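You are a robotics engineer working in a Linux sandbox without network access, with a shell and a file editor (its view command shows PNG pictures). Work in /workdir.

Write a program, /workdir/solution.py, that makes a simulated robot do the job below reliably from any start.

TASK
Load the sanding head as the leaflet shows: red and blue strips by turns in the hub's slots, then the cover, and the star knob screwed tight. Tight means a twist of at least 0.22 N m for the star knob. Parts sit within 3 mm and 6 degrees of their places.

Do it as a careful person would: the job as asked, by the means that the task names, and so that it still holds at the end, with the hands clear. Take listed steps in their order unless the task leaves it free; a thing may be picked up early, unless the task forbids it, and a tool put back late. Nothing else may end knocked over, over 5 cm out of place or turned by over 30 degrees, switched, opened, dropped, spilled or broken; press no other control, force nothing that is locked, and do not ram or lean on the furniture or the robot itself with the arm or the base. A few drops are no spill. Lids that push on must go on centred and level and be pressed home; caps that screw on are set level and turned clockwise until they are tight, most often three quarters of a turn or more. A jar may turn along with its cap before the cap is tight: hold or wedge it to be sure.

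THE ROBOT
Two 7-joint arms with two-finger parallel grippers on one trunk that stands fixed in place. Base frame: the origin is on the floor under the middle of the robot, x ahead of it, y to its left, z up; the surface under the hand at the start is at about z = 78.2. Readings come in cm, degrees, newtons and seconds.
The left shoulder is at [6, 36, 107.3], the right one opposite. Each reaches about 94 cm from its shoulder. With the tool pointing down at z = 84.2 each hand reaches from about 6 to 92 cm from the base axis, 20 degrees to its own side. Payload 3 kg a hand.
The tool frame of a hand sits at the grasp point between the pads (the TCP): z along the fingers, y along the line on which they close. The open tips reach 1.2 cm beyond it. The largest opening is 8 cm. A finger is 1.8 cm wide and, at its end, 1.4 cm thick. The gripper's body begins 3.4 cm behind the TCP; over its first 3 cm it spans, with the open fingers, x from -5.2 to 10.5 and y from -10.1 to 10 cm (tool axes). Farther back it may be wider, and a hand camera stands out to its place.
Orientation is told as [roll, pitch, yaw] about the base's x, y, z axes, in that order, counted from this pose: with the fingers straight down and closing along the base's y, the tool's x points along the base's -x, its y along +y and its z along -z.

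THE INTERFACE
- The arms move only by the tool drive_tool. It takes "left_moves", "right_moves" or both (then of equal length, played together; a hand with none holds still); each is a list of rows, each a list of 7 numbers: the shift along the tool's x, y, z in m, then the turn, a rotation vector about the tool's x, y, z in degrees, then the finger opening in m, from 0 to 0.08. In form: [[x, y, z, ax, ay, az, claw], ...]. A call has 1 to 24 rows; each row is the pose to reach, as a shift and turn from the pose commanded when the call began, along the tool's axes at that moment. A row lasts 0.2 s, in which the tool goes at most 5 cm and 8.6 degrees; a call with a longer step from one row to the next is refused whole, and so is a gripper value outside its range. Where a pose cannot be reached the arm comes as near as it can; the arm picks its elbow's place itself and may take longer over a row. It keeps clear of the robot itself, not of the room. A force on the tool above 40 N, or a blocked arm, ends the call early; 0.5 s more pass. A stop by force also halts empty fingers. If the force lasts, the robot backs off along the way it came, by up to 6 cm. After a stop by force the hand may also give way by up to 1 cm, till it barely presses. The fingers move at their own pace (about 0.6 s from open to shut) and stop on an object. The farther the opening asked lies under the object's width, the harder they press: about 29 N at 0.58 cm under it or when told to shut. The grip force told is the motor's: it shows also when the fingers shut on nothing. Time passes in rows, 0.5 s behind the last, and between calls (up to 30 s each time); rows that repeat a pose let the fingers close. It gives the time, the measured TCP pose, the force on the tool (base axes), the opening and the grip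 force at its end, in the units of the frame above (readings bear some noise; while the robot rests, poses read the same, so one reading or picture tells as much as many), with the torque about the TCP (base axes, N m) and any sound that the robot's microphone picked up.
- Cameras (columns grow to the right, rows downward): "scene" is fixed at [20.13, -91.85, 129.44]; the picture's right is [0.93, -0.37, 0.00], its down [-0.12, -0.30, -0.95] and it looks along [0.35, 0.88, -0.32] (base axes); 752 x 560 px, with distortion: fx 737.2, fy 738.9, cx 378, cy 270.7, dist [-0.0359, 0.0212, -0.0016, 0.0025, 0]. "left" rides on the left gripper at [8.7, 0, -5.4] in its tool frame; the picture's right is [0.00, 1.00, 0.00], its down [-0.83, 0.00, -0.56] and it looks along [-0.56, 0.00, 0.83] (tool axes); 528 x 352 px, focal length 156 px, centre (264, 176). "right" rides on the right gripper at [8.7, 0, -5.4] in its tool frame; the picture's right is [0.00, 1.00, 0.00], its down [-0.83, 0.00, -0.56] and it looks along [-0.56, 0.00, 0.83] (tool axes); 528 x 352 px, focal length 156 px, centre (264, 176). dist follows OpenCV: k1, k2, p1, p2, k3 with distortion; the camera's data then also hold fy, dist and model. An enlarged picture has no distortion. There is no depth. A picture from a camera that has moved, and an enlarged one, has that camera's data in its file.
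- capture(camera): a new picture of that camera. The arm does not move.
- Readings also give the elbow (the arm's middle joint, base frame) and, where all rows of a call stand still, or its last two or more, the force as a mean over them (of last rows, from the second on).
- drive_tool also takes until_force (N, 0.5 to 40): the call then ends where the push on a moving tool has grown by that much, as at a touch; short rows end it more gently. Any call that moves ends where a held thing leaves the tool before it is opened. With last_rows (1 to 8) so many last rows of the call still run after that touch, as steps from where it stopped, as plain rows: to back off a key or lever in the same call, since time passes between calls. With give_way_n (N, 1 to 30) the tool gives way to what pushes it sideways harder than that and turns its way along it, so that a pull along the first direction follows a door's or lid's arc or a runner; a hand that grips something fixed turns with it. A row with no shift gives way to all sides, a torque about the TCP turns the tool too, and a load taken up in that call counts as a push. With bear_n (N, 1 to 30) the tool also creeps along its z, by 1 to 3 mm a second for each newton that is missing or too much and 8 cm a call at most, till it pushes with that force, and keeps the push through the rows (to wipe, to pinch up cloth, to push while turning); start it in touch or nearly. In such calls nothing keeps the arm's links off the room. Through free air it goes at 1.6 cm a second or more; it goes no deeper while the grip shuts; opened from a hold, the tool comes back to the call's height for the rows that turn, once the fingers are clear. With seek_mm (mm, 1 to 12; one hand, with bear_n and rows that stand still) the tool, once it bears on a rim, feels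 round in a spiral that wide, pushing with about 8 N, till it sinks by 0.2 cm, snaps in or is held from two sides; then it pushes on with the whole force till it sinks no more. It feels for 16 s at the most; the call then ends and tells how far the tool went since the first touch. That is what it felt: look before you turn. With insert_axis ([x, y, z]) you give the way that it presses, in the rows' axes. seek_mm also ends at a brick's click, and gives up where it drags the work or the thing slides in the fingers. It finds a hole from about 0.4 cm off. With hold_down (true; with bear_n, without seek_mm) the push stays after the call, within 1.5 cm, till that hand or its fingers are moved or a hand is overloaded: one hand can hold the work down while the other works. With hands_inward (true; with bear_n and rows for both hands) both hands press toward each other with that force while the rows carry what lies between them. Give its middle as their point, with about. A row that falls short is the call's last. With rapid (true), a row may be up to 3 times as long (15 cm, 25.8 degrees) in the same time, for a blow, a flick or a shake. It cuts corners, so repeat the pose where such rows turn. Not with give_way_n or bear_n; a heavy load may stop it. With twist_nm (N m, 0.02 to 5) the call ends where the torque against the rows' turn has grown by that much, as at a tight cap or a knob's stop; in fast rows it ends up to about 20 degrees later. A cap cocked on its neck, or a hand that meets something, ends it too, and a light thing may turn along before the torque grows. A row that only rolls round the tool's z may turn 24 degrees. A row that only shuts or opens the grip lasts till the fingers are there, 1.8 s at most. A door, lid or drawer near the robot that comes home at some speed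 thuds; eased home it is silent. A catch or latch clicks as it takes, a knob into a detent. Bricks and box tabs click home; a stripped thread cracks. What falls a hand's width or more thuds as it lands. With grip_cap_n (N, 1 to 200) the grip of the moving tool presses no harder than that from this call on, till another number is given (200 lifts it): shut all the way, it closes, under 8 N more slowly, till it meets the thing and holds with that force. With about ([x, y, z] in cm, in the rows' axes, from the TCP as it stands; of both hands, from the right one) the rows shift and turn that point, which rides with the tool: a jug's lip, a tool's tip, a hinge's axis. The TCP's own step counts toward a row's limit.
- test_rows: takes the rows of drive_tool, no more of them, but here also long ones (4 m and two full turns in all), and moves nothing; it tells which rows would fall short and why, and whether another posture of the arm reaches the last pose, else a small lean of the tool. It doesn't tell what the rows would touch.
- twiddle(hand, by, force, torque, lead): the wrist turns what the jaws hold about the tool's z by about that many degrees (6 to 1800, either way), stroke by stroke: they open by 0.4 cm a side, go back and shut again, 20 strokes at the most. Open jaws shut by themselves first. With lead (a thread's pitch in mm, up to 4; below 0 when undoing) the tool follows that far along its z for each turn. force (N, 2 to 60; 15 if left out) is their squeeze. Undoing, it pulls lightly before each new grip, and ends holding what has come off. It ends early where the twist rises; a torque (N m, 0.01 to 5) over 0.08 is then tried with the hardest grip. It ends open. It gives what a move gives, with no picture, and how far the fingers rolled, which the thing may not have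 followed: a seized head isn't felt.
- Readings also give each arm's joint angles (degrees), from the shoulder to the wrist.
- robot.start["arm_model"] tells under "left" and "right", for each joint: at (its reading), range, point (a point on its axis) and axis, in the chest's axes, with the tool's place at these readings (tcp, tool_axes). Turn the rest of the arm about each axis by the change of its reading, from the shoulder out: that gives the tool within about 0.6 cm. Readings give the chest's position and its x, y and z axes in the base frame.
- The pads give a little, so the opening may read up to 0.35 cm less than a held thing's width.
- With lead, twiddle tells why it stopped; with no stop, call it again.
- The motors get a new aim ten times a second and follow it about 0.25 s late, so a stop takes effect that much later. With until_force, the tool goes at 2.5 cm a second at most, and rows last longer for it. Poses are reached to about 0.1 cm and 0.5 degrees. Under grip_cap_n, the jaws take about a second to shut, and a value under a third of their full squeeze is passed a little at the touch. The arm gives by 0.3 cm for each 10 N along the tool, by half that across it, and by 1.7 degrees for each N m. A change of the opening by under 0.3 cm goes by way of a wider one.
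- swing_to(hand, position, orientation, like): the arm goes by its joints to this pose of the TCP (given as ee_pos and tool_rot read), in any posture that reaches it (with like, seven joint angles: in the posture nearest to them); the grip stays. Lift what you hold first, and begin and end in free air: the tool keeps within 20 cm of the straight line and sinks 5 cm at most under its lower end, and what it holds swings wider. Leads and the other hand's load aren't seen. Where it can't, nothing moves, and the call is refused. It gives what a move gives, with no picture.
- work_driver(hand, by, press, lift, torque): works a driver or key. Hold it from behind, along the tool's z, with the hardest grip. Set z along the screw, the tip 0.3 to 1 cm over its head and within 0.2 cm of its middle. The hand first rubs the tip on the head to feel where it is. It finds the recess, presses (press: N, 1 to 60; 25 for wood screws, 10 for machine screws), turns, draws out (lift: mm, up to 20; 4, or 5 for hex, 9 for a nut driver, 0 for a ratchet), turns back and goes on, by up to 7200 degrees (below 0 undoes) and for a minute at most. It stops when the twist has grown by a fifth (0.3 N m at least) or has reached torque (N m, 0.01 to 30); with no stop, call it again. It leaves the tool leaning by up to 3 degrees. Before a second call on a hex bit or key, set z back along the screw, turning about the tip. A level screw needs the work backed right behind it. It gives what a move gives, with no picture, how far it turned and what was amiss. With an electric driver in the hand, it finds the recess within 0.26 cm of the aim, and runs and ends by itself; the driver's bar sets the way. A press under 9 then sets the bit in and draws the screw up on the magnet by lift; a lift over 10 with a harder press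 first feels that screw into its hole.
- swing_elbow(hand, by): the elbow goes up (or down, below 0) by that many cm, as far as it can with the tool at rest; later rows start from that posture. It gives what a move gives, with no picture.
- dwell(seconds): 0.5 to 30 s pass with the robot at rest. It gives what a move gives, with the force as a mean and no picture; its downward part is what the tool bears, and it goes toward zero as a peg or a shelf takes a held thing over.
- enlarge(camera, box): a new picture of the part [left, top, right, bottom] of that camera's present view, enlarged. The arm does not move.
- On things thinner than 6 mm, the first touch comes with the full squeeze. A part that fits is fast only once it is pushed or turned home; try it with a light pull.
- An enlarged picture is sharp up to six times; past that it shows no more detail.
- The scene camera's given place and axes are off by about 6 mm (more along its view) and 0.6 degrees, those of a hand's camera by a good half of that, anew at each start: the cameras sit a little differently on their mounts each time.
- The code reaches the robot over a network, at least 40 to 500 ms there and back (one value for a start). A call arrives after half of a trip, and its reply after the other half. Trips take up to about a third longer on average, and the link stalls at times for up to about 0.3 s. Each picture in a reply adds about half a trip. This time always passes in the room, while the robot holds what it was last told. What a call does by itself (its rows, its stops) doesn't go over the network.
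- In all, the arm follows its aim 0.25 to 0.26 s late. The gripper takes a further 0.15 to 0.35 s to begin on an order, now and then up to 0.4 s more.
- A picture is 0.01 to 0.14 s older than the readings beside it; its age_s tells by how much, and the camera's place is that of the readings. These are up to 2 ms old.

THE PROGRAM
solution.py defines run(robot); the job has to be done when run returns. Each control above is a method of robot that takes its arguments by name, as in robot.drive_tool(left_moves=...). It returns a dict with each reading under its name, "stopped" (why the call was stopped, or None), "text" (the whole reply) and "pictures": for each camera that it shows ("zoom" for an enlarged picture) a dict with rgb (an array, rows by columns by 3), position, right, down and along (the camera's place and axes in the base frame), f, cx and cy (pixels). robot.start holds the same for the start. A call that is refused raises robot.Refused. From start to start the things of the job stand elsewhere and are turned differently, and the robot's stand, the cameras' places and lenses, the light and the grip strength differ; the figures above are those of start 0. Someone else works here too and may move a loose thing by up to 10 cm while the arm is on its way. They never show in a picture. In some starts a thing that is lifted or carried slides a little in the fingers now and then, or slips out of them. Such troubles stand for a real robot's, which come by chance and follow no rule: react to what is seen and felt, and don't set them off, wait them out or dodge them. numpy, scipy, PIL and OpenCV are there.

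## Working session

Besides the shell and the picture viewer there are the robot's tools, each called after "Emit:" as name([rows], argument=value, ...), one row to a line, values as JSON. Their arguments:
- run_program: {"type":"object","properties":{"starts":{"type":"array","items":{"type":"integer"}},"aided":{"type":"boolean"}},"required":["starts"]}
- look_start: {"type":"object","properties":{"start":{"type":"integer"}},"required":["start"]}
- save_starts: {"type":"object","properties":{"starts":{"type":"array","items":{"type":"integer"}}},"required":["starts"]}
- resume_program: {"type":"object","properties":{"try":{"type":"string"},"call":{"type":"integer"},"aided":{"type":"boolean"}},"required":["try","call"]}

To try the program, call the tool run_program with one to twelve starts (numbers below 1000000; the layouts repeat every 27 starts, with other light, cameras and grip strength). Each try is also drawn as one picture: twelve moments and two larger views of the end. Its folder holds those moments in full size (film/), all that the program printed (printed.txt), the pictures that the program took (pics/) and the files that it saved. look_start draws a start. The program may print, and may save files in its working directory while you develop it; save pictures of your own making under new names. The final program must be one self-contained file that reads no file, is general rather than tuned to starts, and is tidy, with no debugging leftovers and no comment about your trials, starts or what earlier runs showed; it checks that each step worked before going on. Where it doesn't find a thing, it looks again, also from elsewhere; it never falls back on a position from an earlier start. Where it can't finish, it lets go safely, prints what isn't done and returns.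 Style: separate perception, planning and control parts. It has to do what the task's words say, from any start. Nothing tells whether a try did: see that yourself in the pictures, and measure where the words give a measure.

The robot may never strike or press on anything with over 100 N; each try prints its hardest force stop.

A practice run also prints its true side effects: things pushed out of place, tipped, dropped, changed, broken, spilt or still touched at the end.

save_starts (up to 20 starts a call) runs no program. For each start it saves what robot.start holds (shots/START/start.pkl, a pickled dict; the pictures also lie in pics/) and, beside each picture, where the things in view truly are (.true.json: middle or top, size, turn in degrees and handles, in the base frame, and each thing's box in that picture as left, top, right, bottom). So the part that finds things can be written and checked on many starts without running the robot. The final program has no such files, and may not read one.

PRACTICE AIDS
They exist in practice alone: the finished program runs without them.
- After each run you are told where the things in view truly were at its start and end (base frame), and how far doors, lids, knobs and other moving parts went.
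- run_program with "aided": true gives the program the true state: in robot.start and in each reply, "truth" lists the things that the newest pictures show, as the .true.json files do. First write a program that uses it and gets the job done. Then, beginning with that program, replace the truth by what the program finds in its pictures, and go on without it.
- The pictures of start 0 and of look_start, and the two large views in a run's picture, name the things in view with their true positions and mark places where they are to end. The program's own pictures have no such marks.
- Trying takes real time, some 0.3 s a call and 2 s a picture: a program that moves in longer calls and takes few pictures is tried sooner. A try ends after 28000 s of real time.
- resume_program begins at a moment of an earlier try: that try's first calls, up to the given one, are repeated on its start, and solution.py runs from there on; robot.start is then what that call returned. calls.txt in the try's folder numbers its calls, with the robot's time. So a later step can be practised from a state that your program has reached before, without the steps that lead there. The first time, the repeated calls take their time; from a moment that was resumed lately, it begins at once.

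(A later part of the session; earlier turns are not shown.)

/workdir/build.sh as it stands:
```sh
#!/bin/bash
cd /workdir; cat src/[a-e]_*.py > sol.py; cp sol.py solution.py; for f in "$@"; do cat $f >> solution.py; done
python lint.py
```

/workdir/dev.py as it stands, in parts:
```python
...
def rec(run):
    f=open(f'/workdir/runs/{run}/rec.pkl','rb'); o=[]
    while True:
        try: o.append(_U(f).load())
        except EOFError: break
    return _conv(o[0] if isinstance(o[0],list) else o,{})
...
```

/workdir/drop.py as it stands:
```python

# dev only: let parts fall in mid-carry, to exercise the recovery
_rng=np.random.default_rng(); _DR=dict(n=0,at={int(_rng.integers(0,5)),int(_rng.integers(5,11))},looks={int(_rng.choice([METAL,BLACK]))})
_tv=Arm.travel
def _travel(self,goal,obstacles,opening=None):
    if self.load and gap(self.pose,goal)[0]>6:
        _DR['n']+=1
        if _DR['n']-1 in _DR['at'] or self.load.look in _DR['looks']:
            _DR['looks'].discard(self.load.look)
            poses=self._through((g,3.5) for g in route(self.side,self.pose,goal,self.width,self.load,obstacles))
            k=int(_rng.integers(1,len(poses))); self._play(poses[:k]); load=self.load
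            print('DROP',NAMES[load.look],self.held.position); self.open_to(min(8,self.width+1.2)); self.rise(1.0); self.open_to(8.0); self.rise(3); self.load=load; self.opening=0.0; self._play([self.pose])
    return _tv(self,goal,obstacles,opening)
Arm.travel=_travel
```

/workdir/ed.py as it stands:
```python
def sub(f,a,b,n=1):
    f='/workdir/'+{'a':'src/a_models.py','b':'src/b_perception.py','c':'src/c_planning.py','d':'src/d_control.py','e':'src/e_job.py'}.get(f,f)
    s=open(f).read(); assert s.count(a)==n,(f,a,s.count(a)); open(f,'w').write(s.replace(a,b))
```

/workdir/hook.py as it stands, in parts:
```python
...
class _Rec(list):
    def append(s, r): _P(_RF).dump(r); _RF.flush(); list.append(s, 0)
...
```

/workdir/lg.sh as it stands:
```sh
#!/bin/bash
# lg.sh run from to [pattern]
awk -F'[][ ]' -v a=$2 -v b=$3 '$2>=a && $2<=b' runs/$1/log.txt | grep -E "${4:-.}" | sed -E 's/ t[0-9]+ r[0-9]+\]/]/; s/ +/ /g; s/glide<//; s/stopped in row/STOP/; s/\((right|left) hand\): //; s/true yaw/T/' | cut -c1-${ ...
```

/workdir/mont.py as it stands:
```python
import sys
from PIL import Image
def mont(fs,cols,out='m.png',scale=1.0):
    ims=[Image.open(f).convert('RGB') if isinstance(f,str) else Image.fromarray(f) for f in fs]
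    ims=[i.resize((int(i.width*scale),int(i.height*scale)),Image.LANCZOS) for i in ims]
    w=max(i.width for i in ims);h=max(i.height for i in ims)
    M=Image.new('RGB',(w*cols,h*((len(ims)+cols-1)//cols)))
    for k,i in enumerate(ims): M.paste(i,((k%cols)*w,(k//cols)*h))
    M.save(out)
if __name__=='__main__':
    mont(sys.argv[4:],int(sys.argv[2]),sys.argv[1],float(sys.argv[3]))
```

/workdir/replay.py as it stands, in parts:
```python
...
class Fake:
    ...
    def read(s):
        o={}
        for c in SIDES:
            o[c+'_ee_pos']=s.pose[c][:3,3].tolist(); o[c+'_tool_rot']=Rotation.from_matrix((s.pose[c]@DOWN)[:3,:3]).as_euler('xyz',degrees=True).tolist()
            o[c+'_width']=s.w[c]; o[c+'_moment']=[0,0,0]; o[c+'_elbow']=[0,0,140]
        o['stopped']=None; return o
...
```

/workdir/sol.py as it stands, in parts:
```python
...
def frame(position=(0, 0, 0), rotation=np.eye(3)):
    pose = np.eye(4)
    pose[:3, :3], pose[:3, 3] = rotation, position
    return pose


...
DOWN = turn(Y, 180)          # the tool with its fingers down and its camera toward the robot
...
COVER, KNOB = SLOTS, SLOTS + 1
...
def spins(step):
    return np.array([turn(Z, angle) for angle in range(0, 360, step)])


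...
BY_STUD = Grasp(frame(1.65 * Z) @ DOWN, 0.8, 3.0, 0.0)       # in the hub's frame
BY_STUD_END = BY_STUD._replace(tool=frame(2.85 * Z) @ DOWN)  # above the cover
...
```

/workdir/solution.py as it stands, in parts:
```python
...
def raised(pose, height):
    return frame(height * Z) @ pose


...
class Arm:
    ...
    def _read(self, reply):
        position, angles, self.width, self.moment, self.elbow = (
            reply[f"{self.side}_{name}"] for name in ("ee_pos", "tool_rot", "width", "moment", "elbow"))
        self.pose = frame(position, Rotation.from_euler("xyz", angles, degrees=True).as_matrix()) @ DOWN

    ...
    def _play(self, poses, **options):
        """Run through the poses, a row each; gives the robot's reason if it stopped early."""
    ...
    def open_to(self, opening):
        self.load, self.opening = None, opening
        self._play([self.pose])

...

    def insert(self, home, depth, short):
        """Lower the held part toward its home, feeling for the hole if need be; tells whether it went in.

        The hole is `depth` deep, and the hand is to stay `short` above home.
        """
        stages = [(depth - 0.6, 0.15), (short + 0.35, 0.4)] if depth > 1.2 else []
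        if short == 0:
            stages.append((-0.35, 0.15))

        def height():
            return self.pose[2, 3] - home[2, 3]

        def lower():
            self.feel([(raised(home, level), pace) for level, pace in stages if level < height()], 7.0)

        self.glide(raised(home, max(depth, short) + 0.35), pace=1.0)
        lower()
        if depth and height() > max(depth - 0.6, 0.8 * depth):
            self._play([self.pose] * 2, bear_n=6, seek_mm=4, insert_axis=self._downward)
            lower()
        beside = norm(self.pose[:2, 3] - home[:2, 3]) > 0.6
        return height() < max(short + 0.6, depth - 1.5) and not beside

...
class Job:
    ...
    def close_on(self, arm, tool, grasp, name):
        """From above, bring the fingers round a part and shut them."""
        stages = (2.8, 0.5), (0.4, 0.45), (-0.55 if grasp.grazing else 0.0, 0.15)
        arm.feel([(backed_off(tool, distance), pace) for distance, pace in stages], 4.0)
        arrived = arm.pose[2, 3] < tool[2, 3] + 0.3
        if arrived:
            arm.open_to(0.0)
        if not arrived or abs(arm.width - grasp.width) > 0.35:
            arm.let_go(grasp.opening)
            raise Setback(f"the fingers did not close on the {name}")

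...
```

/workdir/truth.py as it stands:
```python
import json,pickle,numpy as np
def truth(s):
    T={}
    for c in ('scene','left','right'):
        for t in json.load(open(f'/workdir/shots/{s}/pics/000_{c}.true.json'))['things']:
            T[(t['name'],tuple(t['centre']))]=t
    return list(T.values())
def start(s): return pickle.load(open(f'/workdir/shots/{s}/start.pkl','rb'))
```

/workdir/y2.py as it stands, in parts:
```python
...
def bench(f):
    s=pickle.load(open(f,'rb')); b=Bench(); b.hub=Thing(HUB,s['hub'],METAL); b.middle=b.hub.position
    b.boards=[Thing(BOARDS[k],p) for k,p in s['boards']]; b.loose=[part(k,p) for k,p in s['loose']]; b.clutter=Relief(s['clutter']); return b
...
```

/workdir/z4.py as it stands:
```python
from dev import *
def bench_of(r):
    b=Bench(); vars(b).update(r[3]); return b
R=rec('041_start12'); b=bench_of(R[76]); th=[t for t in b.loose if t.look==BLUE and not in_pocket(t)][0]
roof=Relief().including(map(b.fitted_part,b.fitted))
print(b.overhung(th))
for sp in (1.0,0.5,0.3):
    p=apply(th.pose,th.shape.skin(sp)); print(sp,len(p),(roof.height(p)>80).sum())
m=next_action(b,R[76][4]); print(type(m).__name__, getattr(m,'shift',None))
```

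Emit:
resume_program(try="041_start22", call=328, aided=true)

```text
start 22: the program ran to its end; ended at 937 s after 11 calls; force stops 1, the hardest at 42 N; side effects: none; picture: runs/042_start22/film.png
truly, at the start (base frame, cm): red sanding strip middle [58.9, 10.5, 81.6], turned -85.0 degrees; blue sanding strip middle [63.5, 10.9, 81.6], turned -85.0 degrees; red sanding strip middle [72.7, 11.7, 81.6], turned -85.0 degrees; blue sanding strip middle [68.1, 11.3, 81.6], turned -85.0 degrees; red sanding strip middle [63.2, -19.8, 81.6], turned -87.0 degrees; blue sanding strip middle [77.2, 12.0, 81.6], turned -85.0 degrees; red sanding strip middle [67.8, -19.6, 81.6], turned -87.0 degrees; blue sanding strip middle [58.6, -20.1, 81.6], turned -87.0 degrees; red sanding strip middle [72.4, -19.4, 81.6], turned -87.0 degrees; blue sanding strip middle [77.0, -19.2, 81.6], turned -87.0 degrees; hub cover middle [63.8, 20.7, 79.9], turned 108.0 degrees; star knob middle [63.7, -39.6, 79.5], turned -97.0 degrees; parts board middle [68.0, -24.1, 79.3], turned -87.0 degrees; parts board middle [67.7, 15.7, 79.3], turned -85.0 degrees; rough wooden holder middle [63.5, 37.0, 81.4], turned -160.0 degrees; slotted hub middle [67.5, -5.0, 83.8], turned -90.0 degrees
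truly, at the end (base frame, cm): red sanding strip middle [59.6, 0.4, 84.2], turned 121.0 degrees; blue sanding strip middle [57.4, -2.0, 84.2], turned 157.0 degrees; red sanding strip middle [65.8, -0.2, 84.2], turned 48.0 degrees; blue sanding strip middle [67.4, -2.9, 84.2], turned 13.0 degrees; red sanding strip middle [57.1, -5.3, 84.2], turned -167.0 degrees; blue sanding strip middle [62.8, 1.2, 84.2], turned 85.0 degrees; red sanding strip middle [61.8, -9.4, 84.2], turned -95.0 degrees; blue sanding strip middle [58.8, -8.1, 84.2], turned -131.0 degrees; red sanding strip middle [67.2, -6.2, 84.2], turned -23.0 degrees; blue sanding strip middle [65.0, -8.7, 84.2], turned -59.0 degrees; hub cover middle [62.4, -4.1, 87.6], turned 83.0 degrees; star knob middle [63.7, -39.6, 79.5], turned -97.0 degrees; slotted hub middle [62.3, -4.1, 83.8], turned -95.0 degrees; parts board middle [67.6, 15.7, 79.3], turned -85.0 degrees; parts board middle [68.1, -24.1, 79.3], turned -88.0 degrees; sanding head leaflet middle [93.4, 0.3, 91.5], turned -93.0 degrees
truly, parts that move: grinder switch slides from 0 (shut) to 12 (open) mm: -0 at the start, -0 to -0 on the way, -0 at the end; sanding pad turns from 0 (shut) to 360 (open) degrees: -0 at the start, -0 to -0 on the way, -0 at the end
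[67.47 -5.29 89.7 ] 0.73 [-1.3, 0.4, 0.4] [0.02, -0.02, 0.03]
[([67.5, -5.4, 87.6], 84.0, 0)]
[67.47 -5.29 89.7 ] 0.73 [-0.1, -0.1, -2.1] [0.01, 0.06, 0.03]
[67.47 -5.29 89.7 ] 0.73 [0.2, 1.2, -11.6] [0.04, 0.01, -0.01]
[66.7  -5.43 89.99] 0.73 [4.5, 1.0, -13.4] [0.02, -0.13, 0.03]
[65.53 -5.25 90.1 ] 0.72 [5.6, -0.3, -10.3] [-0.03, -0.08, -0.03]
[63.66 -5.3  90.26] 0.72 [9.2, -1.2, -6.2] [-0.03, -0.24, 0.02]
[61.75 -5.31 91.02] 0.81 [13.8, -1.0, 11.9] [-0.05, -0.3, 0.02]
[([62.1, -5.3, 88.5], 83.0, 11)]
[61.92 -3.67 90.92] 0.85 [16.5, -12.3, 31.2] [-0.34, -0.56, -0.05]
[62.02 -3.27 91.15] 0.01 [-1.2, 1.0, -0.2] [-0.01, -0.02, -0.01]
stopped in row 3 (right hand): the force on the tool passed its limit at 42 N (the readings are from after the stop); the commanded pose is now the measured one[([62.4, -4.1, 87.6], 83.0, 0)]
```

```bash
cd /workdir && python - <<'E'
from ed import sub
sub('c','''BY_STUD_END = BY_STUD._replace(tool=frame(2.85 * Z) @ DOWN)  # above the cover
''','')
sub('c','''    else:
        handles, grasp = bench.hub.pose @ spins(15), BY_STUD_END if COVER in bench.fitted else BY_STUD
''','''    elif COVER in bench.fitted:          # too little of the stud stands out
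        return None
    else:
        handles, grasp = bench.hub.pose @ spins(15), BY_STUD
''')
E
./build.sh hook.py drop.py; python z4.py; cat y6.py
```

```text
True
1.0 99 0
0.5 373 9
0.3 880 20
Drag [-4.83  1.29  0.  ]
from y3 import *
from t5 import M,do
import sys
extra=float(sys.argv[1]); sel=sys.argv[2]
for f in eval(sel):
    b=bench(f); b.clutter=Relief(np.load(f[:-4]+'.npy')).widened(extra); T=truth(int(f[:-4].split('start')[1])%27)
    b.loose=[t for t in b.loose if t.look in(RED,BLUE) or norm((t.position-b.middle)[:2])>12]
    t=time.time(); order=''; notes=[]
    for looks in STAGES:
        if not any(map(b.loose_parts,looks)): order+='?'; continue
        for _ in range(22):
            if not any(map(b.open_seats,looks)): break
            m=next_action(b,looks)
            if m is None: m=next_action(b.supposing(berth=0.0),looks); order+='!'
            if m is None: order+='NONE'; break
            if isinstance(m,Carry): order+='C'; do(b,m); continue
            look=m.thing.look; order+='D' if isinstance(m,Drag) else NAMES[look][0]+('-' if m.place.seat is None else '')+('*' if m.grasp.cost>=MAKESHIFT else '')
            if isinstance(m,Move) and look in(RED,BLUE) and (m.grasp.cost>3 or m.place.seat is None): notes.append(M(m))
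            do(b,m)
    print(nm(f),order,'%.0fs'%(time.time()-t),*notes,flush=True)
```

Emit:
run_program(starts=[1,4,10,14,17], aided=true)

```text
start 1: the program ran to its end; ended at 1206 s after 485 calls; force stops 1, the hardest at 40 N; side effects: none; picture: runs/043_start1/film.png
truly, at the start (base frame, cm): red sanding strip middle [69.2, 6.6, 81.6], turned -91.0 degrees; blue sanding strip middle [73.8, 6.5, 81.6], turned -91.0 degrees; red sanding strip middle [83.0, 6.3, 81.6], turned -91.0 degrees; blue sanding strip middle [78.4, 6.4, 81.6], turned -91.0 degrees; red sanding strip middle [71.4, -26.2, 81.6], turned -85.0 degrees; blue sanding strip middle [87.6, 6.3, 81.6], turned -91.0 degrees; red sanding strip middle [76.0, -25.8, 81.6], turned -85.0 degrees; blue sanding strip middle [66.8, -26.6, 81.6], turned -85.0 degrees; red sanding strip middle [80.6, -25.4, 81.6], turned -85.0 degrees; blue sanding strip middle [85.2, -25.0, 81.6], turned -85.0 degrees; hub cover middle [72.8, 15.8, 79.9], turned 29.0 degrees; star knob middle [72.3, -34.0, 80.4], turned -51.0 degrees; rough wooden holder middle [73.5, 32.0, 81.4], turned -160.0 degrees; parts board middle [78.5, 10.9, 79.3], turned -91.0 degrees
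truly, at the end (base frame, cm): red sanding strip middle [74.0, -5.5, 84.2], turned 123.0 degrees; blue sanding strip middle [79.7, -14.4, 84.2], turned -57.0 degrees; red sanding strip middle [71.8, -11.3, 84.2], turned -165.0 degrees; blue sanding strip middle [71.9, -8.1, 84.2], turned 159.0 degrees; red sanding strip middle [76.6, -15.3, 84.2], turned -93.0 degrees; blue sanding strip middle [73.5, -14.1, 84.2], turned -129.0 degrees; red sanding strip middle [81.8, -11.9, 84.2], turned -21.0 degrees; blue sanding strip middle [77.2, -4.7, 84.2], turned 87.0 degrees; red sanding strip middle [80.3, -5.9, 84.2], turned 51.0 degrees; blue sanding strip middle [82.0, -8.7, 84.2], turned 15.0 degrees; hub cover middle [76.8, -10.0, 87.6], turned 57.0 degrees; star knob middle [76.9, -10.0, 89.7], turned -96.0 degrees; rough wooden holder middle [73.5, 32.0, 81.4], turned -160.0 degrees; hand brush middle [77.0, 68.0, 82.1], turned -82.0 degrees; rough wooden holder middle [80.0, 49.0, 81.4], turned -110.0 degrees
truly, parts that move: grinder switch slides from 0 (shut) to 12 (open) mm: -0 at the start, -0 to -0 on the way, -0 at the end; speed dial turns from 0 (shut) to 180 (open) degrees: 90 at the start, 90 to 90 on the way, 90 at the end
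[95] DROP red strip [ 76.01 -25.84  90.18]
[100] Setback: the red strip slipped out of the fingers.
[180] DROP blue strip [ 70.22 -18.45  93.  ]
[185] Setback: the blue strip slipped out of the fingers.
[331] DROP star knob [ 75.95 -15.5   91.75]
[336] Setback: the star knob slipped out of the fingers.
[485] Done: all parts are home, and the star knob is tightened to 0.69 N m.
[485] calls 485 robot s 1205.8 real s 1770 cpu 136 MB 317

start 4: the program ran to its end; ended at 1055 s after 433 calls; force stops 0; side effects: none; picture: runs/043_start4/film.png
truly, at the start (base frame, cm): red sanding strip middle [61.8, 25.7, 81.6], turned -95.0 degrees; blue sanding strip middle [66.4, 25.3, 81.6], turned -95.0 degrees; red sanding strip middle [75.6, 24.6, 81.6], turned -95.0 degrees; blue sanding strip middle [71.0, 24.9, 81.6], turned -95.0 degrees; red sanding strip middle [66.9, -5.3, 81.6], turned -89.0 degrees; blue sanding strip middle [80.2, 24.2, 81.6], turned -95.0 degrees; red sanding strip middle [71.5, -5.2, 81.6], turned -89.0 degrees; blue sanding strip middle [62.3, -5.3, 81.6], turned -89.0 degrees; red sanding strip middle [76.1, -5.2, 81.6], turned -89.0 degrees; blue sanding strip middle [80.7, -5.1, 81.6], turned -89.0 degrees; hub cover middle [69.8, 34.6, 79.9], turned -95.0 degrees; star knob middle [67.3, -18.0, 80.4], turned 152.0 degrees; parts board middle [71.5, -9.7, 79.3], turned -89.0 degrees; parts board middle [71.4, 29.4, 79.3], turned -95.0 degrees; rough wooden holder middle [68.5, 52.0, 81.4], turned -160.0 degrees; slotted hub middle [72.5, 10.0, 83.8], turned -90.0 degrees
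truly, at the end (base frame, cm): red sanding strip middle [77.5, 8.7, 84.2], turned -16.0 degrees; blue sanding strip middle [67.3, 11.6, 84.2], turned 164.0 degrees; red sanding strip middle [75.4, 14.5, 84.2], turned 56.0 degrees; blue sanding strip middle [72.3, 15.4, 84.2], turned 92.0 degrees; red sanding strip middle [72.6, 4.8, 84.2], turned -88.0 degrees; blue sanding strip middle [77.4, 11.9, 84.2], turned 20.0 degrees; red sanding strip middle [69.2, 14.3, 84.2], turned 128.0 degrees; blue sanding strip middle [69.5, 5.7, 84.2], turned -124.0 degrees; red sanding strip middle [67.4, 8.3, 84.2], turned -160.0 degrees; blue sanding strip middle [75.7, 5.9, 84.2], turned -52.0 degrees; hub cover middle [72.5, 10.1, 87.6], turned -74.0 degrees; star knob middle [72.4, 10.1, 89.7], turned 53.0 degrees; rough wooden holder middle [68.5, 52.0, 81.4], turned -160.0 degrees; speed dial middle [73.9, -36.8, 80.7], turned to 90.0 degrees (shut 0.0, open 180.0); rough wooden holder middle [77.0, 54.0, 81.4], turned -162.0 degrees; parts board middle [71.4, 29.4, 79.3], turned -95.0 degrees
truly, parts that move: grinder switch slides from 0 (shut) to 12 (open) mm: -0 at the start, -0 to -0 on the way, -0 at the end; speed dial turns from 0 (shut) to 180 (open) degrees: 90 at the start, 90 to 90 on the way, 90 at the end
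[110] DROP red strip [63.97 22.7  90.16]
[115] Setback: the red strip slipped out of the fingers.
[153] DROP red strip [52.74  0.31 91.58]
[158] Setback: the red strip slipped out of the fingers.
[292] DROP cover [71.07 23.78 91.34]
[297] Setback: the cover slipped out of the fingers.
[433] Done: all parts are home, and the star knob is tightened to 0.68 N m.
[433] calls 433 robot s 1054.5 real s 1550 cpu 113 MB 322

start 10: the program ran to its end; ended at 1481 s after 568 calls; force stops 0; side effects: none; picture: runs/043_start10/film.png
truly, at the start (base frame, cm): red sanding strip middle [60.5, 9.4, 81.6], turned -92.0 degrees; blue sanding strip middle [65.1, 9.3, 81.6], turned -92.0 degrees; red sanding strip middle [74.3, 9.0, 81.6], turned -92.0 degrees; blue sanding strip middle [69.7, 9.2, 81.6], turned -92.0 degrees; red sanding strip middle [65.4, -21.5, 81.6], turned -91.0 degrees; blue sanding strip middle [78.9, 8.9, 81.6], turned -92.0 degrees; red sanding strip middle [70.0, -21.6, 81.6], turned -91.0 degrees; blue sanding strip middle [60.8, -21.5, 81.6], turned -91.0 degrees; red sanding strip middle [74.6, -21.7, 81.6], turned -91.0 degrees; blue sanding strip middle [79.2, -21.7, 81.6], turned -91.0 degrees; hub cover middle [63.1, 23.3, 79.9], turned 75.0 degrees; star knob middle [72.5, -35.4, 80.4], turned 120.0 degrees; parts board middle [69.9, -26.1, 79.3], turned -91.0 degrees; grinder switch middle [79.8, -49.6, 85.0], slid to -0.0 (shut 0.0, open 1.2); rough wooden holder middle [87.5, -28.1, 84.1], turned -82.0 degrees; angle grinder middle [76.4, -48.8, 81.6], turned -4.0 degrees
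truly, at the end (base frame, cm): red sanding strip middle [64.5, -0.6, 84.2], turned 126.0 degrees; blue sanding strip middle [64.4, -9.2, 84.2], turned -126.0 degrees; red sanding strip middle [70.7, -0.7, 84.2], turned 54.0 degrees; blue sanding strip middle [72.6, -3.3, 84.2], turned 18.0 degrees; red sanding strip middle [62.5, -6.5, 84.2], turned -162.0 degrees; blue sanding strip middle [67.6, 0.3, 84.2], turned 90.0 degrees; red sanding strip middle [67.6, -10.3, 84.2], turned -90.0 degrees; blue sanding strip middle [62.5, -3.3, 84.2], turned 162.0 degrees; red sanding strip middle [72.6, -6.6, 84.2], turned -18.0 degrees; blue sanding strip middle [70.7, -9.3, 84.2], turned -54.0 degrees; hub cover middle [67.6, -4.9, 87.6], turned 68.0 degrees; star knob middle [67.6, -5.0, 89.7], turned 179.0 degrees; rough wooden holder middle [63.5, 37.0, 81.4], turned -160.0 degrees; speed dial middle [68.9, -51.8, 80.7], turned to 90.0 degrees (shut 0.0, open 180.0); rough wooden holder middle [70.0, 54.0, 81.4], turned -110.0 degrees; rough wooden holder middle [72.0, 39.0, 81.4], turned -162.0 degrees
truly, parts that move: grinder switch slides from 0 (shut) to 12 (open) mm: -0 at the start, -0 to -0 on the way, -0 at the end; speed dial turns from 0 (shut) to 180 (open) degrees: 90 at the start, 90 to 90 on the way, 90 at the end; sanding pad turns from 0 (shut) to 360 (open) degrees: -0 at the start, -0 to -0 on the way, -0 at the end
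[63] DROP red strip [62.31 -6.56 90.36]
[68] Setback: the red strip slipped out of the fingers.
[176] DROP blue strip [70.66 -9.39 90.22]
[181] Setback: the blue strip slipped out of the fingers.
[214] Setback: the blue strip is not where it was.
[271] Setback: the fingers did not close on the blue strip.
[296] Setback: the fingers did not close on the blue strip.
[416] Setback: the star knob is not where it was.
[440] Setback: the star knob slipped out of the fingers.
[568] Done: all parts are home, and the star knob is tightened to 0.60 N m.
[568] calls 568 robot s 1480.9 real s 1938 cpu 178 MB 318

start 14: the program ran to its end; ended at 1157 s after 488 calls; force stops 1, the hardest at 40 N; side effects: none; picture: runs/043_start14/film.png
truly, at the start (base frame, cm): red sanding strip middle [67.0, 25.9, 81.6], turned -91.0 degrees; blue sanding strip middle [71.6, 25.8, 81.6], turned -91.0 degrees; red sanding strip middle [80.8, 25.6, 81.6], turned -91.0 degrees; blue sanding strip middle [76.2, 25.7, 81.6], turned -91.0 degrees; red sanding strip middle [69.9, -5.5, 81.6], turned -90.0 degrees; blue sanding strip middle [85.4, 25.5, 81.6], turned -91.0 degrees; red sanding strip middle [74.5, -5.5, 81.6], turned -90.0 degrees; blue sanding strip middle [65.3, -5.5, 81.6], turned -90.0 degrees; red sanding strip middle [79.1, -5.5, 81.6], turned -90.0 degrees; blue sanding strip middle [83.7, -5.5, 81.6], turned -90.0 degrees; hub cover middle [79.1, 35.9, 79.9], turned 22.0 degrees; star knob middle [81.7, -24.7, 79.5], turned -88.0 degrees; parts board middle [74.5, -10.0, 79.3], turned -90.0 degrees; rough wooden holder middle [68.5, 52.0, 81.4], turned -160.0 degrees; slotted hub middle [72.5, 10.0, 83.8], turned -90.0 degrees; parts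 board middle [76.3, 30.2, 79.3], turned -91.0 degrees
truly, at the end (base frame, cm): red sanding strip middle [75.3, 14.5, 84.2], turned 56.0 degrees; blue sanding strip middle [67.3, 11.5, 84.2], turned 164.0 degrees; red sanding strip middle [69.1, 14.3, 84.2], turned 128.0 degrees; blue sanding strip middle [77.3, 12.0, 84.2], turned 20.0 degrees; red sanding strip middle [72.6, 4.8, 84.2], turned -88.0 degrees; blue sanding strip middle [72.2, 15.4, 84.2], turned 92.0 degrees; red sanding strip middle [77.5, 8.7, 84.2], turned -16.0 degrees; blue sanding strip middle [69.4, 5.7, 84.2], turned -124.0 degrees; red sanding strip middle [67.4, 8.3, 84.2], turned -160.0 degrees; blue sanding strip middle [75.6, 5.9, 84.2], turned -52.0 degrees; hub cover middle [72.4, 10.1, 87.6], turned 25.0 degrees; star knob middle [72.4, 10.1, 89.7], turned -125.0 degrees; rough wooden holder middle [68.5, 52.0, 81.4], turned -160.0 degrees; speed dial middle [73.9, -36.8, 80.7], turned to 90.0 degrees (shut 0.0, open 180.0); rough wooden holder middle [77.0, 54.0, 81.4], turned -162.0 degrees; rough wooden holder middle [75.0, 69.0, 81.4], turned -110.0 degrees
truly, parts that move: grinder switch slides from 0 (shut) to 12 (open) mm: -0 at the start, -0 to -0 on the way, -0 at the end; speed dial turns from 0 (shut) to 180 (open) degrees: 90 at the start, 90 to 90 on the way, 90 at the end; sanding pad turns from 0 (shut) to 360 (open) degrees: -0 at the start, -0 to -0 on the way, -0 at the end
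[79] DROP red strip [74.07 -3.09 90.33]
[84] Setback: the red strip slipped out of the fingers.
[236] DROP blue strip [75.44  5.75 90.35]
[241] Setback: the blue strip slipped out of the fingers.
[335] DROP star knob [ 78.31 -21.36  91.79]
[340] Setback: the star knob slipped out of the fingers.
[366] Setback: the fingers did not close on the star knob.
[488] Done: all parts are home, and the star knob is tightened to 0.63 N m.
[488] calls 488 robot s 1157.4 real s 1737 cpu 118 MB 314

start 17: the program ran to its end; ended at 1140 s after 458 calls; force stops 0; side effects: none; picture: runs/043_start17/film.png
truly, at the start (base frame, cm): red sanding strip middle [63.8, 10.3, 81.6], turned -92.0 degrees; blue sanding strip middle [68.4, 10.1, 81.6], turned -92.0 degrees; red sanding strip middle [77.6, 9.8, 81.6], turned -92.0 degrees; blue sanding strip middle [73.0, 10.0, 81.6], turned -92.0 degrees; red sanding strip middle [67.3, -21.9, 81.6], turned -80.0 degrees; blue sanding strip middle [82.2, 9.7, 81.6], turned -92.0 degrees; red sanding strip middle [71.8, -21.0, 81.6], turned -80.0 degrees; blue sanding strip middle [62.7, -22.7, 81.6], turned -80.0 degrees; red sanding strip middle [76.3, -20.2, 81.6], turned -80.0 degrees; blue sanding strip middle [80.9, -19.4, 81.6], turned -80.0 degrees; hub cover middle [69.9, 20.6, 79.9], turned -154.0 degrees; star knob middle [76.7, -38.7, 80.0], turned -169.0 degrees; parts board middle [72.6, -25.5, 79.3], turned -80.0 degrees; rough wooden holder middle [68.5, 37.0, 81.4], turned -160.0 degrees; parts board middle [73.2, 14.5, 79.3], turned -92.0 degrees; slotted hub middle [72.5, -5.0, 83.8], turned -90.0 degrees
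truly, at the end (base frame, cm): red sanding strip middle [69.6, -0.7, 84.2], turned 122.0 degrees; blue sanding strip middle [69.0, -9.2, 84.2], turned -130.0 degrees; red sanding strip middle [67.3, -6.5, 84.2], turned -166.0 degrees; blue sanding strip middle [67.5, -3.2, 84.2], turned 158.0 degrees; red sanding strip middle [75.8, -1.1, 84.2], turned 50.0 degrees; blue sanding strip middle [77.6, -3.9, 84.2], turned 14.0 degrees; red sanding strip middle [72.1, -10.5, 84.2], turned -94.0 degrees; blue sanding strip middle [72.8, 0.1, 84.2], turned 86.0 degrees; red sanding strip middle [77.3, -7.2, 84.2], turned -22.0 degrees; blue sanding strip middle [75.3, -9.7, 84.2], turned -58.0 degrees; hub cover middle [72.4, -5.1, 87.6], turned -169.0 degrees; star knob middle [72.4, -5.2, 89.7], turned -80.0 degrees; rough wooden holder middle [68.5, 37.0, 81.4], turned -160.0 degrees; speed dial middle [73.9, -51.8, 80.7], turned to 90.0 degrees (shut 0.0, open 180.0); rough wooden holder middle [75.0, 54.0, 81.4], turned -110.0 degrees; rough wooden holder middle [77.0, 39.0, 81.4], turned -162.0 degrees
truly, parts that move: grinder switch slides from 0 (shut) to 12 (open) mm: -0 at the start, -0 to -0 on the way, -0 at the end; speed dial turns from 0 (shut) to 180 (open) degrees: 90 at the start, 90 to 90 on the way, 90 at the end; sanding pad turns from 0 (shut) to 360 (open) degrees: -0 at the start, -0 to -0 on the way, -0 at the end
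[63] DROP red strip [ 67.17 -22.36  90.24]
[68] Setback: the red strip slipped out of the fingers.
[219] DROP blue strip [ 63.22 -21.7   93.19]
[224] Setback: the blue strip slipped out of the fingers.
[306] DROP cover [70.26 17.99 91.19]
[311] Setback: the cover slipped out of the fingers.
[458] Done: all parts are home, and the star knob is tightened to 0.52 N m.
[458] calls 458 robot s 1139.4 real s 1731 cpu 117 MB 315
```

```bash
cd /workdir && for r in 043_start1 043_start14; do echo $r; grep -E "insert<put<.* 2 \[.*(stopped|sank)|drag<drag|tighten.*stopped" runs/$r/log.txt | sed -E 's/ +/ /g' | cut -c1-220; grep -iE "limit|40 N" runs/$r/calls.txt | head -3; done; grep -hE "insert<put<.* 2 \[.*stopped" runs/04[13]*/log.txt | sed -E 's/.* w ([0-9])\.[0-9]+ .*elb [0-9]+ stopped in row 2 \((left|right) hand\)/\1/' | cut -c1-18 | sort | uniq -c
```

```text
043_start1
[68 t177 r202] insert<put<transfer r 2 [77.56, -15.78, 85.94] e w 0.64 F [0.0, -0.6, 0.5] M [0.04, 0.04, 0.0] q7 -60 elb 120 stopped in row 2 (right hand): it sank and bears a 
[169 t414 r504] insert<put<transfer r 2 [72.42, -11.57, 88.24] e w 5.14 F [-0.3, -1.1, 1.4] M [-0.05, -0.02, 0.01] q7 -53 elb 122 stopped in row 2 (right hand): it sank and bears a 
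[357 t898 r1203] drag<drag r 23 [73.07, -28.03, 83.39] e w 0.0 F [-0.6, 1.5, 4.4] M [0.06, 0.05, 0.02] q7 -37 elb 125 
[367 t934 r1249] drag<drag r 23 [73.27, -30.65, 83.47] e w 0.0 F [0.2, -0.3, -0.2] M [0.01, -0.01, -0.04] q7 -26 elb 125 
043_start14
[173 t421 r520] insert<put<transfer l 2 [69.22, 5.47, 85.79] e w 0.63 F [-0.5, 0.1, 1.5] M [0.01, 0.01, 0.02] q7 -91 elb 125 stopped in row 2 (left hand): it sank and bears ag 
[201 t482 r631] insert<put<transfer l 2 [67.11, 11.69, 85.73] e w 0.65 F [0.1, -1.1, 1.4] M [0.03, 0.04, -0.02] q7 -158 elb 127 stopped in row 2 (left hand): it sank and bears ag 
[306 t758 r1024] insert<put<transfer l 2 [72.34, 10.1, 88.9] e w 2.76 F [0.3, 0.3, 1.4] M [0.04, -0.04, 0.0] q7 -31 elb 122 stopped in row 2 (left hand): it sank and bears ag 
[321 t802 r1081] drag<drag r 23 [78.28, -23.04, 82.0] e w 0.0 F [1.1, -1.4, 3.4] M [0.05, -0.02, -0.02] q7 3 elb 116 
[394 t953 r1290] insert<put<transfer r 2 [72.36, 10.14, 91.34] e w 3.51 F [-3.8, -1.1, 0.6] M [0.03, -0.09, 0.03] q7 -13 elb 112 stopped in row 2 (right hand): it sank and bears a 
     10 0: it sank and bea
      2 2: it sank and bea
      5 3: it sank and bea
      1 4: it sank and bea
      2 5: it sank and bea
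```

```bash
cd /workdir && ls runs/043_start1; grep -c . runs/043_start1/calls.txt; grep -v "drive_tool$\|enlarge$\|capture$" runs/043_start1/calls.txt | head -5; for r in 043_start1 043_start14; do echo $r; W=130 ./lg.sh $r 0 999 'STOP.*force' | grep -v "lower<" ; done
```

```text
calls.txt
film
film.png
log.txt
pics
printed.txt
rec.pkl
solution.py
485
52 133.0 s swing_elbow
253 618.2 s swing_elbow
043_start1
043_start14
```

```bash
cd /workdir && for r in 043_start1 043_start14; do echo $r; W=125 ./lg.sh $r 0 999 'stopped.*force' | sed -E 's/ M \[[^]]*\]//' ; done
```

```text
043_start1
[67] feel<lower<insert r 24 [77.68, -15.76, 90.96] e w 0.64 F [-0.9, 0.3, 1.0] q7 -60 elb 122 STOP 10 the
[84] feel<lower<insert r 24 [74.1, -5.38, 85.82] e w 0.63 F [-0.9, 2.6, 0.7] q7 84 elb 121 STOP 24 the
[122] open_to<close_on<pick r 1 [79.29, -33.02, 80.4] e w 4.89 F [-0.4, 0.2, 1.8] q7 -57 elb 118 STOP 1 
[127] feel<lower<insert r 6 [57.41, -7.86, 79.79] e w 4.84 F [-0.6, 0.1, -0.1] q7 5 elb 128 STOP 6 the
[132] feel<close_on<pick r 18 [56.15, -6.35, 79.89] e w 6.16 F [0.5, -0.2, 0.9] q7 -40 elb 127 STOP 17
[153] feel<lower<insert r 23 [81.02, -5.13, 87.78] e w 0.62 F [-0.7, -2.4, -1.2] q7 -27 elb 113 STOP 15
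[168] feel<lower<insert r 14 [72.54, -11.62, 91.35] e w 5.14 F [0.8, -0.4, -0.5] q7 -56 elb 124 STOP 6 
[213] feel<lower<insert r 13 [77.71, -4.71, 89.79] e w 5.11 F [-3.8, 0.7, 1.0] q7 -145 elb 116 STOP 11 t
[218] feel<lower<insert r 13 [77.56, -4.76, 90.63] e w 5.11 F [1.3, 3.2, -1.8] q7 -145 elb 118 STOP 9 t
[239] feel<lower<insert l 24 [72.22, -8.25, 90.67] e w 0.6 F [0.0, 0.2, 0.3] q7 -178 elb 116 STOP 7 the 
[241] feel<lower<insert l 4 [71.89, -8.21, 85.84] e w 0.6 F [-1.4, 1.6, 3.3] q7 -178 elb 115 STOP 2 th
[264] feel<lower<insert r 4 [80.63, -14.73, 85.76] e w 0.62 F [1.1, -0.2, 0.4] q7 -98 elb 114 STOP 4 th
[293] feel<lower<insert l 13 [74.11, -14.13, 91.4] e w 5.15 F [0.7, -0.1, 0.4] q7 19 elb 117 STOP 7 the 
[314] feel<lower<insert l 18 [76.92, -10.02, 88.93] e w 2.74 F [0.0, 0.6, 0.6] q7 10 elb 115 STOP 16 th
[356] feel<drag r 21 [73.01, -23.13, 84.09] e w 0.0 F [0.6, 0.8, -0.5] q7 -33 elb 125 STOP 15 the force
[366] feel<drag r 21 [73.3, -25.56, 84.1] e w 0.0 F [0.0, -0.5, -0.5] q7 -22 elb 125 STOP 15 the force on
[385] feel<lower<insert r 7 [56.57, -6.61, 79.97] e w 1.84 F [-0.3, 0.2, 0.8] q7 -40 elb 128 STOP 6 the 
[398] feel<lower<insert r 14 [76.72, -9.81, 91.19] e w 3.97 F [3.5, 0.4, 1.1] q7 -50 elb 125 STOP 10 th
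[399] feel<holds_fast<put r 10 [76.72, -9.81, 91.19] e w 3.97 F [3.6, -0.4, 0.1] q7 -50 elb 125 STOP 4 
043_start14
[68] feel<lower<insert l 24 [75.92, 14.59, 87.75] e w 0.61 F [-2.2, 3.3, 0.3] q7 76 elb 123 STOP 15 the
[114] feel<lower<insert l 24 [77.73, 8.22, 85.89] e w 0.65 F [0.6, -0.6, 0.4] q7 5 elb 120 STOP 24 the f
[128] feel<lower<insert l 4 [72.49, 4.32, 85.78] e w 0.62 F [0.5, 0.3, 0.5] q7 -57 elb 122 STOP 4 the f
[142] feel<lower<insert l 24 [69.21, 14.46, 88.37] e w 0.62 F [2.6, -3.5, -1.6] q7 -31 elb 129 STOP 14 
[157] feel<lower<insert r 23 [67.06, 8.21, 85.8] e w 0.64 F [-0.5, -0.5, 0.2] q7 33 elb 118 STOP 22 the 
[172] feel<lower<insert l 24 [69.18, 5.66, 90.83] e w 0.63 F [-0.4, 0.2, 0.7] q7 -92 elb 127 STOP 6 th
[174] feel<lower<insert l 4 [69.26, 5.46, 85.79] e w 0.63 F [-0.6, -0.7, -0.3] q7 -91 elb 125 STOP 4 th
[200] feel<lower<insert l 24 [67.2, 11.71, 90.64] e w 0.65 F [-2.5, 1.0, 1.2] q7 -161 elb 129 STOP 6 th
[203] feel<lower<insert l 4 [67.16, 11.73, 85.76] e w 0.65 F [0.3, 0.7, -0.1] q7 -160 elb 127 STOP 4 the
[217] feel<lower<insert l 14 [72.66, 15.34, 91.12] e w 5.16 F [-1.6, -0.4, 0.0] q7 -152 elb 125 STOP 8
[263] feel<close_on<pick r 18 [80.88, -17.84, 80.36] e w 5.78 F [-0.3, -0.3, 0.5] q7 37 elb 115 STOP 17
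[270] feel<lower<insert r 6 [53.96, -0.1, 79.47] e w 4.85 F [0.0, 0.3, 0.6] q7 -108 elb 122 STOP 6 the
[280] feel<close_on<pick l 4 [52.55, 1.58, 79.81] e w 6.13 F [-0.4, -0.3, -0.5] q7 -128 elb 129 STOP 3 
[305] feel<lower<insert l 18 [72.3, 9.99, 91.59] e w 2.76 F [0.0, 0.5, -0.3] q7 -31 elb 124 STOP 7 the f
[307] feel<lower<insert l 4 [72.39, 10.13, 88.9] e w 2.76 F [0.3, 1.0, 0.5] q7 -31 elb 122 STOP 4 the 
[320] feel<drag r 21 [81.79, -26.45, 82.02] e w 0.0 F [0.6, -0.5, 0.1] q7 3 elb 113 STOP 14 the force on
[364] open_to<close_on<pick r 1 [78.32, -21.31, 80.39] e w 4.09 F [0.1, -0.3, 0.7] q7 -61 elb 115 STOP 
[393] feel<lower<insert r 13 [72.69, 9.95, 91.71] e w 3.51 F [-0.5, 0.1, 0.3] q7 -13 elb 113 STOP 8 the f
[395] feel<lower<insert r 8 [72.36, 10.14, 91.34] e w 3.51 F [-0.6, 0.6, -0.1] q7 -13 elb 113 STOP 4 th
[396] feel<holds_fast<put r 11 [72.36, 10.14, 91.34] e w 3.51 F [-5.0, -3.2, 0.8] q7 -13 elb 112 STOP 2 
```

```bash
cd /workdir && W=190 ./lg.sh 043_start1 118 123 'PLAN|sight|pick'; W=190 ./lg.sh 043_start14 359 376 'PLAN|sight|pick|>>>'; cat > z4.py <<'E'
from dev import *
ims=[]
for run,n in (('043_start1',120),('043_start14',362)):
    R=rec(run); r=[r for r in R if r[1]=='sight' and abs(r[2]-n)<=1][0]; ims.append(cv2.resize(r[4][0].rgb,(450,400)))
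Image=__import__('PIL.Image').Image; Image.fromarray(np.hstack(ims)).save('m.png')
E
python z4.py
```

```text
[118] PLAN #37 right w4.8 c7.0 red [ 79.24 -33.12 79.5 ] yaw 75.7 tilt 89.6 -> red [57.48 -8. 78.65] yaw 45.0 tilt 90.0 lean 1/0 spare 7.1/21.5 roll -27/29 3s
[120] #38 sight red [ 79.23 -33.15 79.52] yaw 75.7 tilt 90.2 (0.99 0.99 0.99) moved 0.03 0.2 | err [-0.07 -0.15 0.02] T 76.0 tilt 90
[121] feel<close_on<pick r 18 [79.31, -33.03, 80.35] e w 5.79 F [-0.4, -0.1, 1.5] M [0.06, 0.08, 0.0] q7 -57 elb 118 
[122] open_to<close_on<pick r 1 [79.29, -33.02, 80.4] e w 4.89 F [-0.4, 0.2, 1.8] M [0.03, 0.02, 0.01] q7 -57 elb 118 STOP 1 the force on the to 
[123] rise<pick r 4 [79.19, -33.15, 82.85] e w 4.84 F [0.6, -0.2, 0.0] M [0.03, 0.0, -0.02] q7 -57 elb 119 
[361] #118 sight star [ 78.36 -21.35 79.46] yaw 44.8 tilt 0.5 (0.99 0.97 0.99) moved 0.02 0.2 | err [-0.04 -0.05 -0.04] T -75.0 tilt 0
[362] feel<close_on<pick r 14 [78.61, -21.48, 80.58] e w 5.37 F [-0.2, 0.2, 0.0] M [0.01, 0.0, 0.04] q7 -61 elb 114 
[363] feel<close_on<pick r 4 [78.36, -21.28, 80.4] e w 5.4 F [-0.5, 0.2, 2.0] M [0.07, 0.06, 0.01] q7 -61 elb 115 
[364] open_to<close_on<pick r 1 [78.32, -21.31, 80.39] e w 4.09 F [0.1, -0.3, 0.7] M [0.02, 0.04, -0.04] q7 -61 elb 115 STOP 1 the force on the to 
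[366] >>> Setback: the fingers did not close on the star knob.
```

View /workdir/m.png

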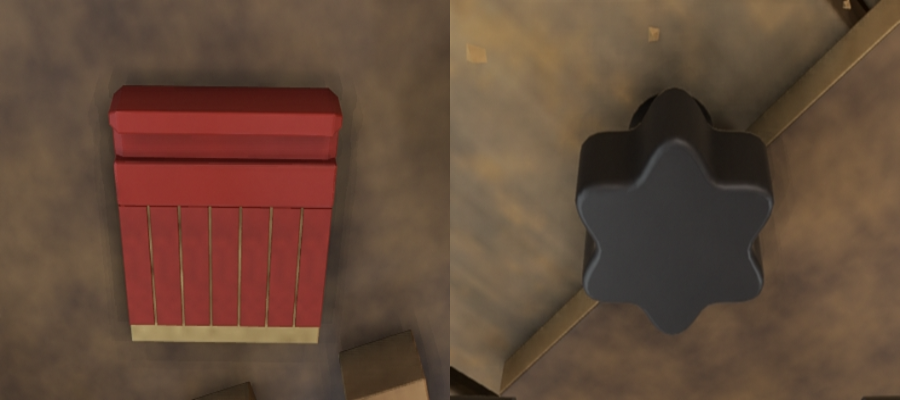

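```bash
cd /workdir && python - <<'E'
from ed import sub
sub('d','''        position, angles, self.width, self.moment, self.elbow = (
            reply[f"{self.side}_{name}"] for name in ("ee_pos", "tool_rot", "width", "moment", "elbow"))
''','''        position, angles, self.width, self.force, self.moment, self.elbow = (
            reply[f"{self.side}_{name}"] for name in ("ee_pos", "tool_rot", "width", "force", "moment", "elbow"))
''')
sub('d','''    def insert(self, home, depth, short):''','''    def ease_off(self):
        """Lift fingertips that rest on something, lest they jam as they shut."""
        if self.force[2] > 1.0:
            self._play([raised(self.pose, 0.15)])

    def insert(self, home, depth, short):''')
sub('e','''        if arrived:
            arm.open_to(0.0)
''','''        if arrived:
            arm.ease_off()
            arm.open_to(0.0)
''')
sub('replay.py',"o[c+'_moment']=[0,0,0]","o[c+'_moment']=o[c+'_force']=[0,0,0]")
E
./build.sh; cp solution.py final_v2.py; cat last.py
```

```text
import sys,glob
from PIL import Image, ImageDraw
ds=sorted(glob.glob(f'runs/{sys.argv[1]}_start*'))
W,H=400,300
m=Image.new('RGB',(W*4,H*((len(ds)+3)//4)))
for i,d in enumerate(ds):
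    p=sorted(glob.glob(d+'/pics/*_zoom.png'))[-2]
    im=Image.open(p).convert('RGB'); im.thumbnail((W,H))
    ImageDraw.Draw(im).text((4,4),d.split('_')[1],fill='yellow')
    m.paste(im,(W*(i%4),H*(i//4)))
m.save('m.png')
```

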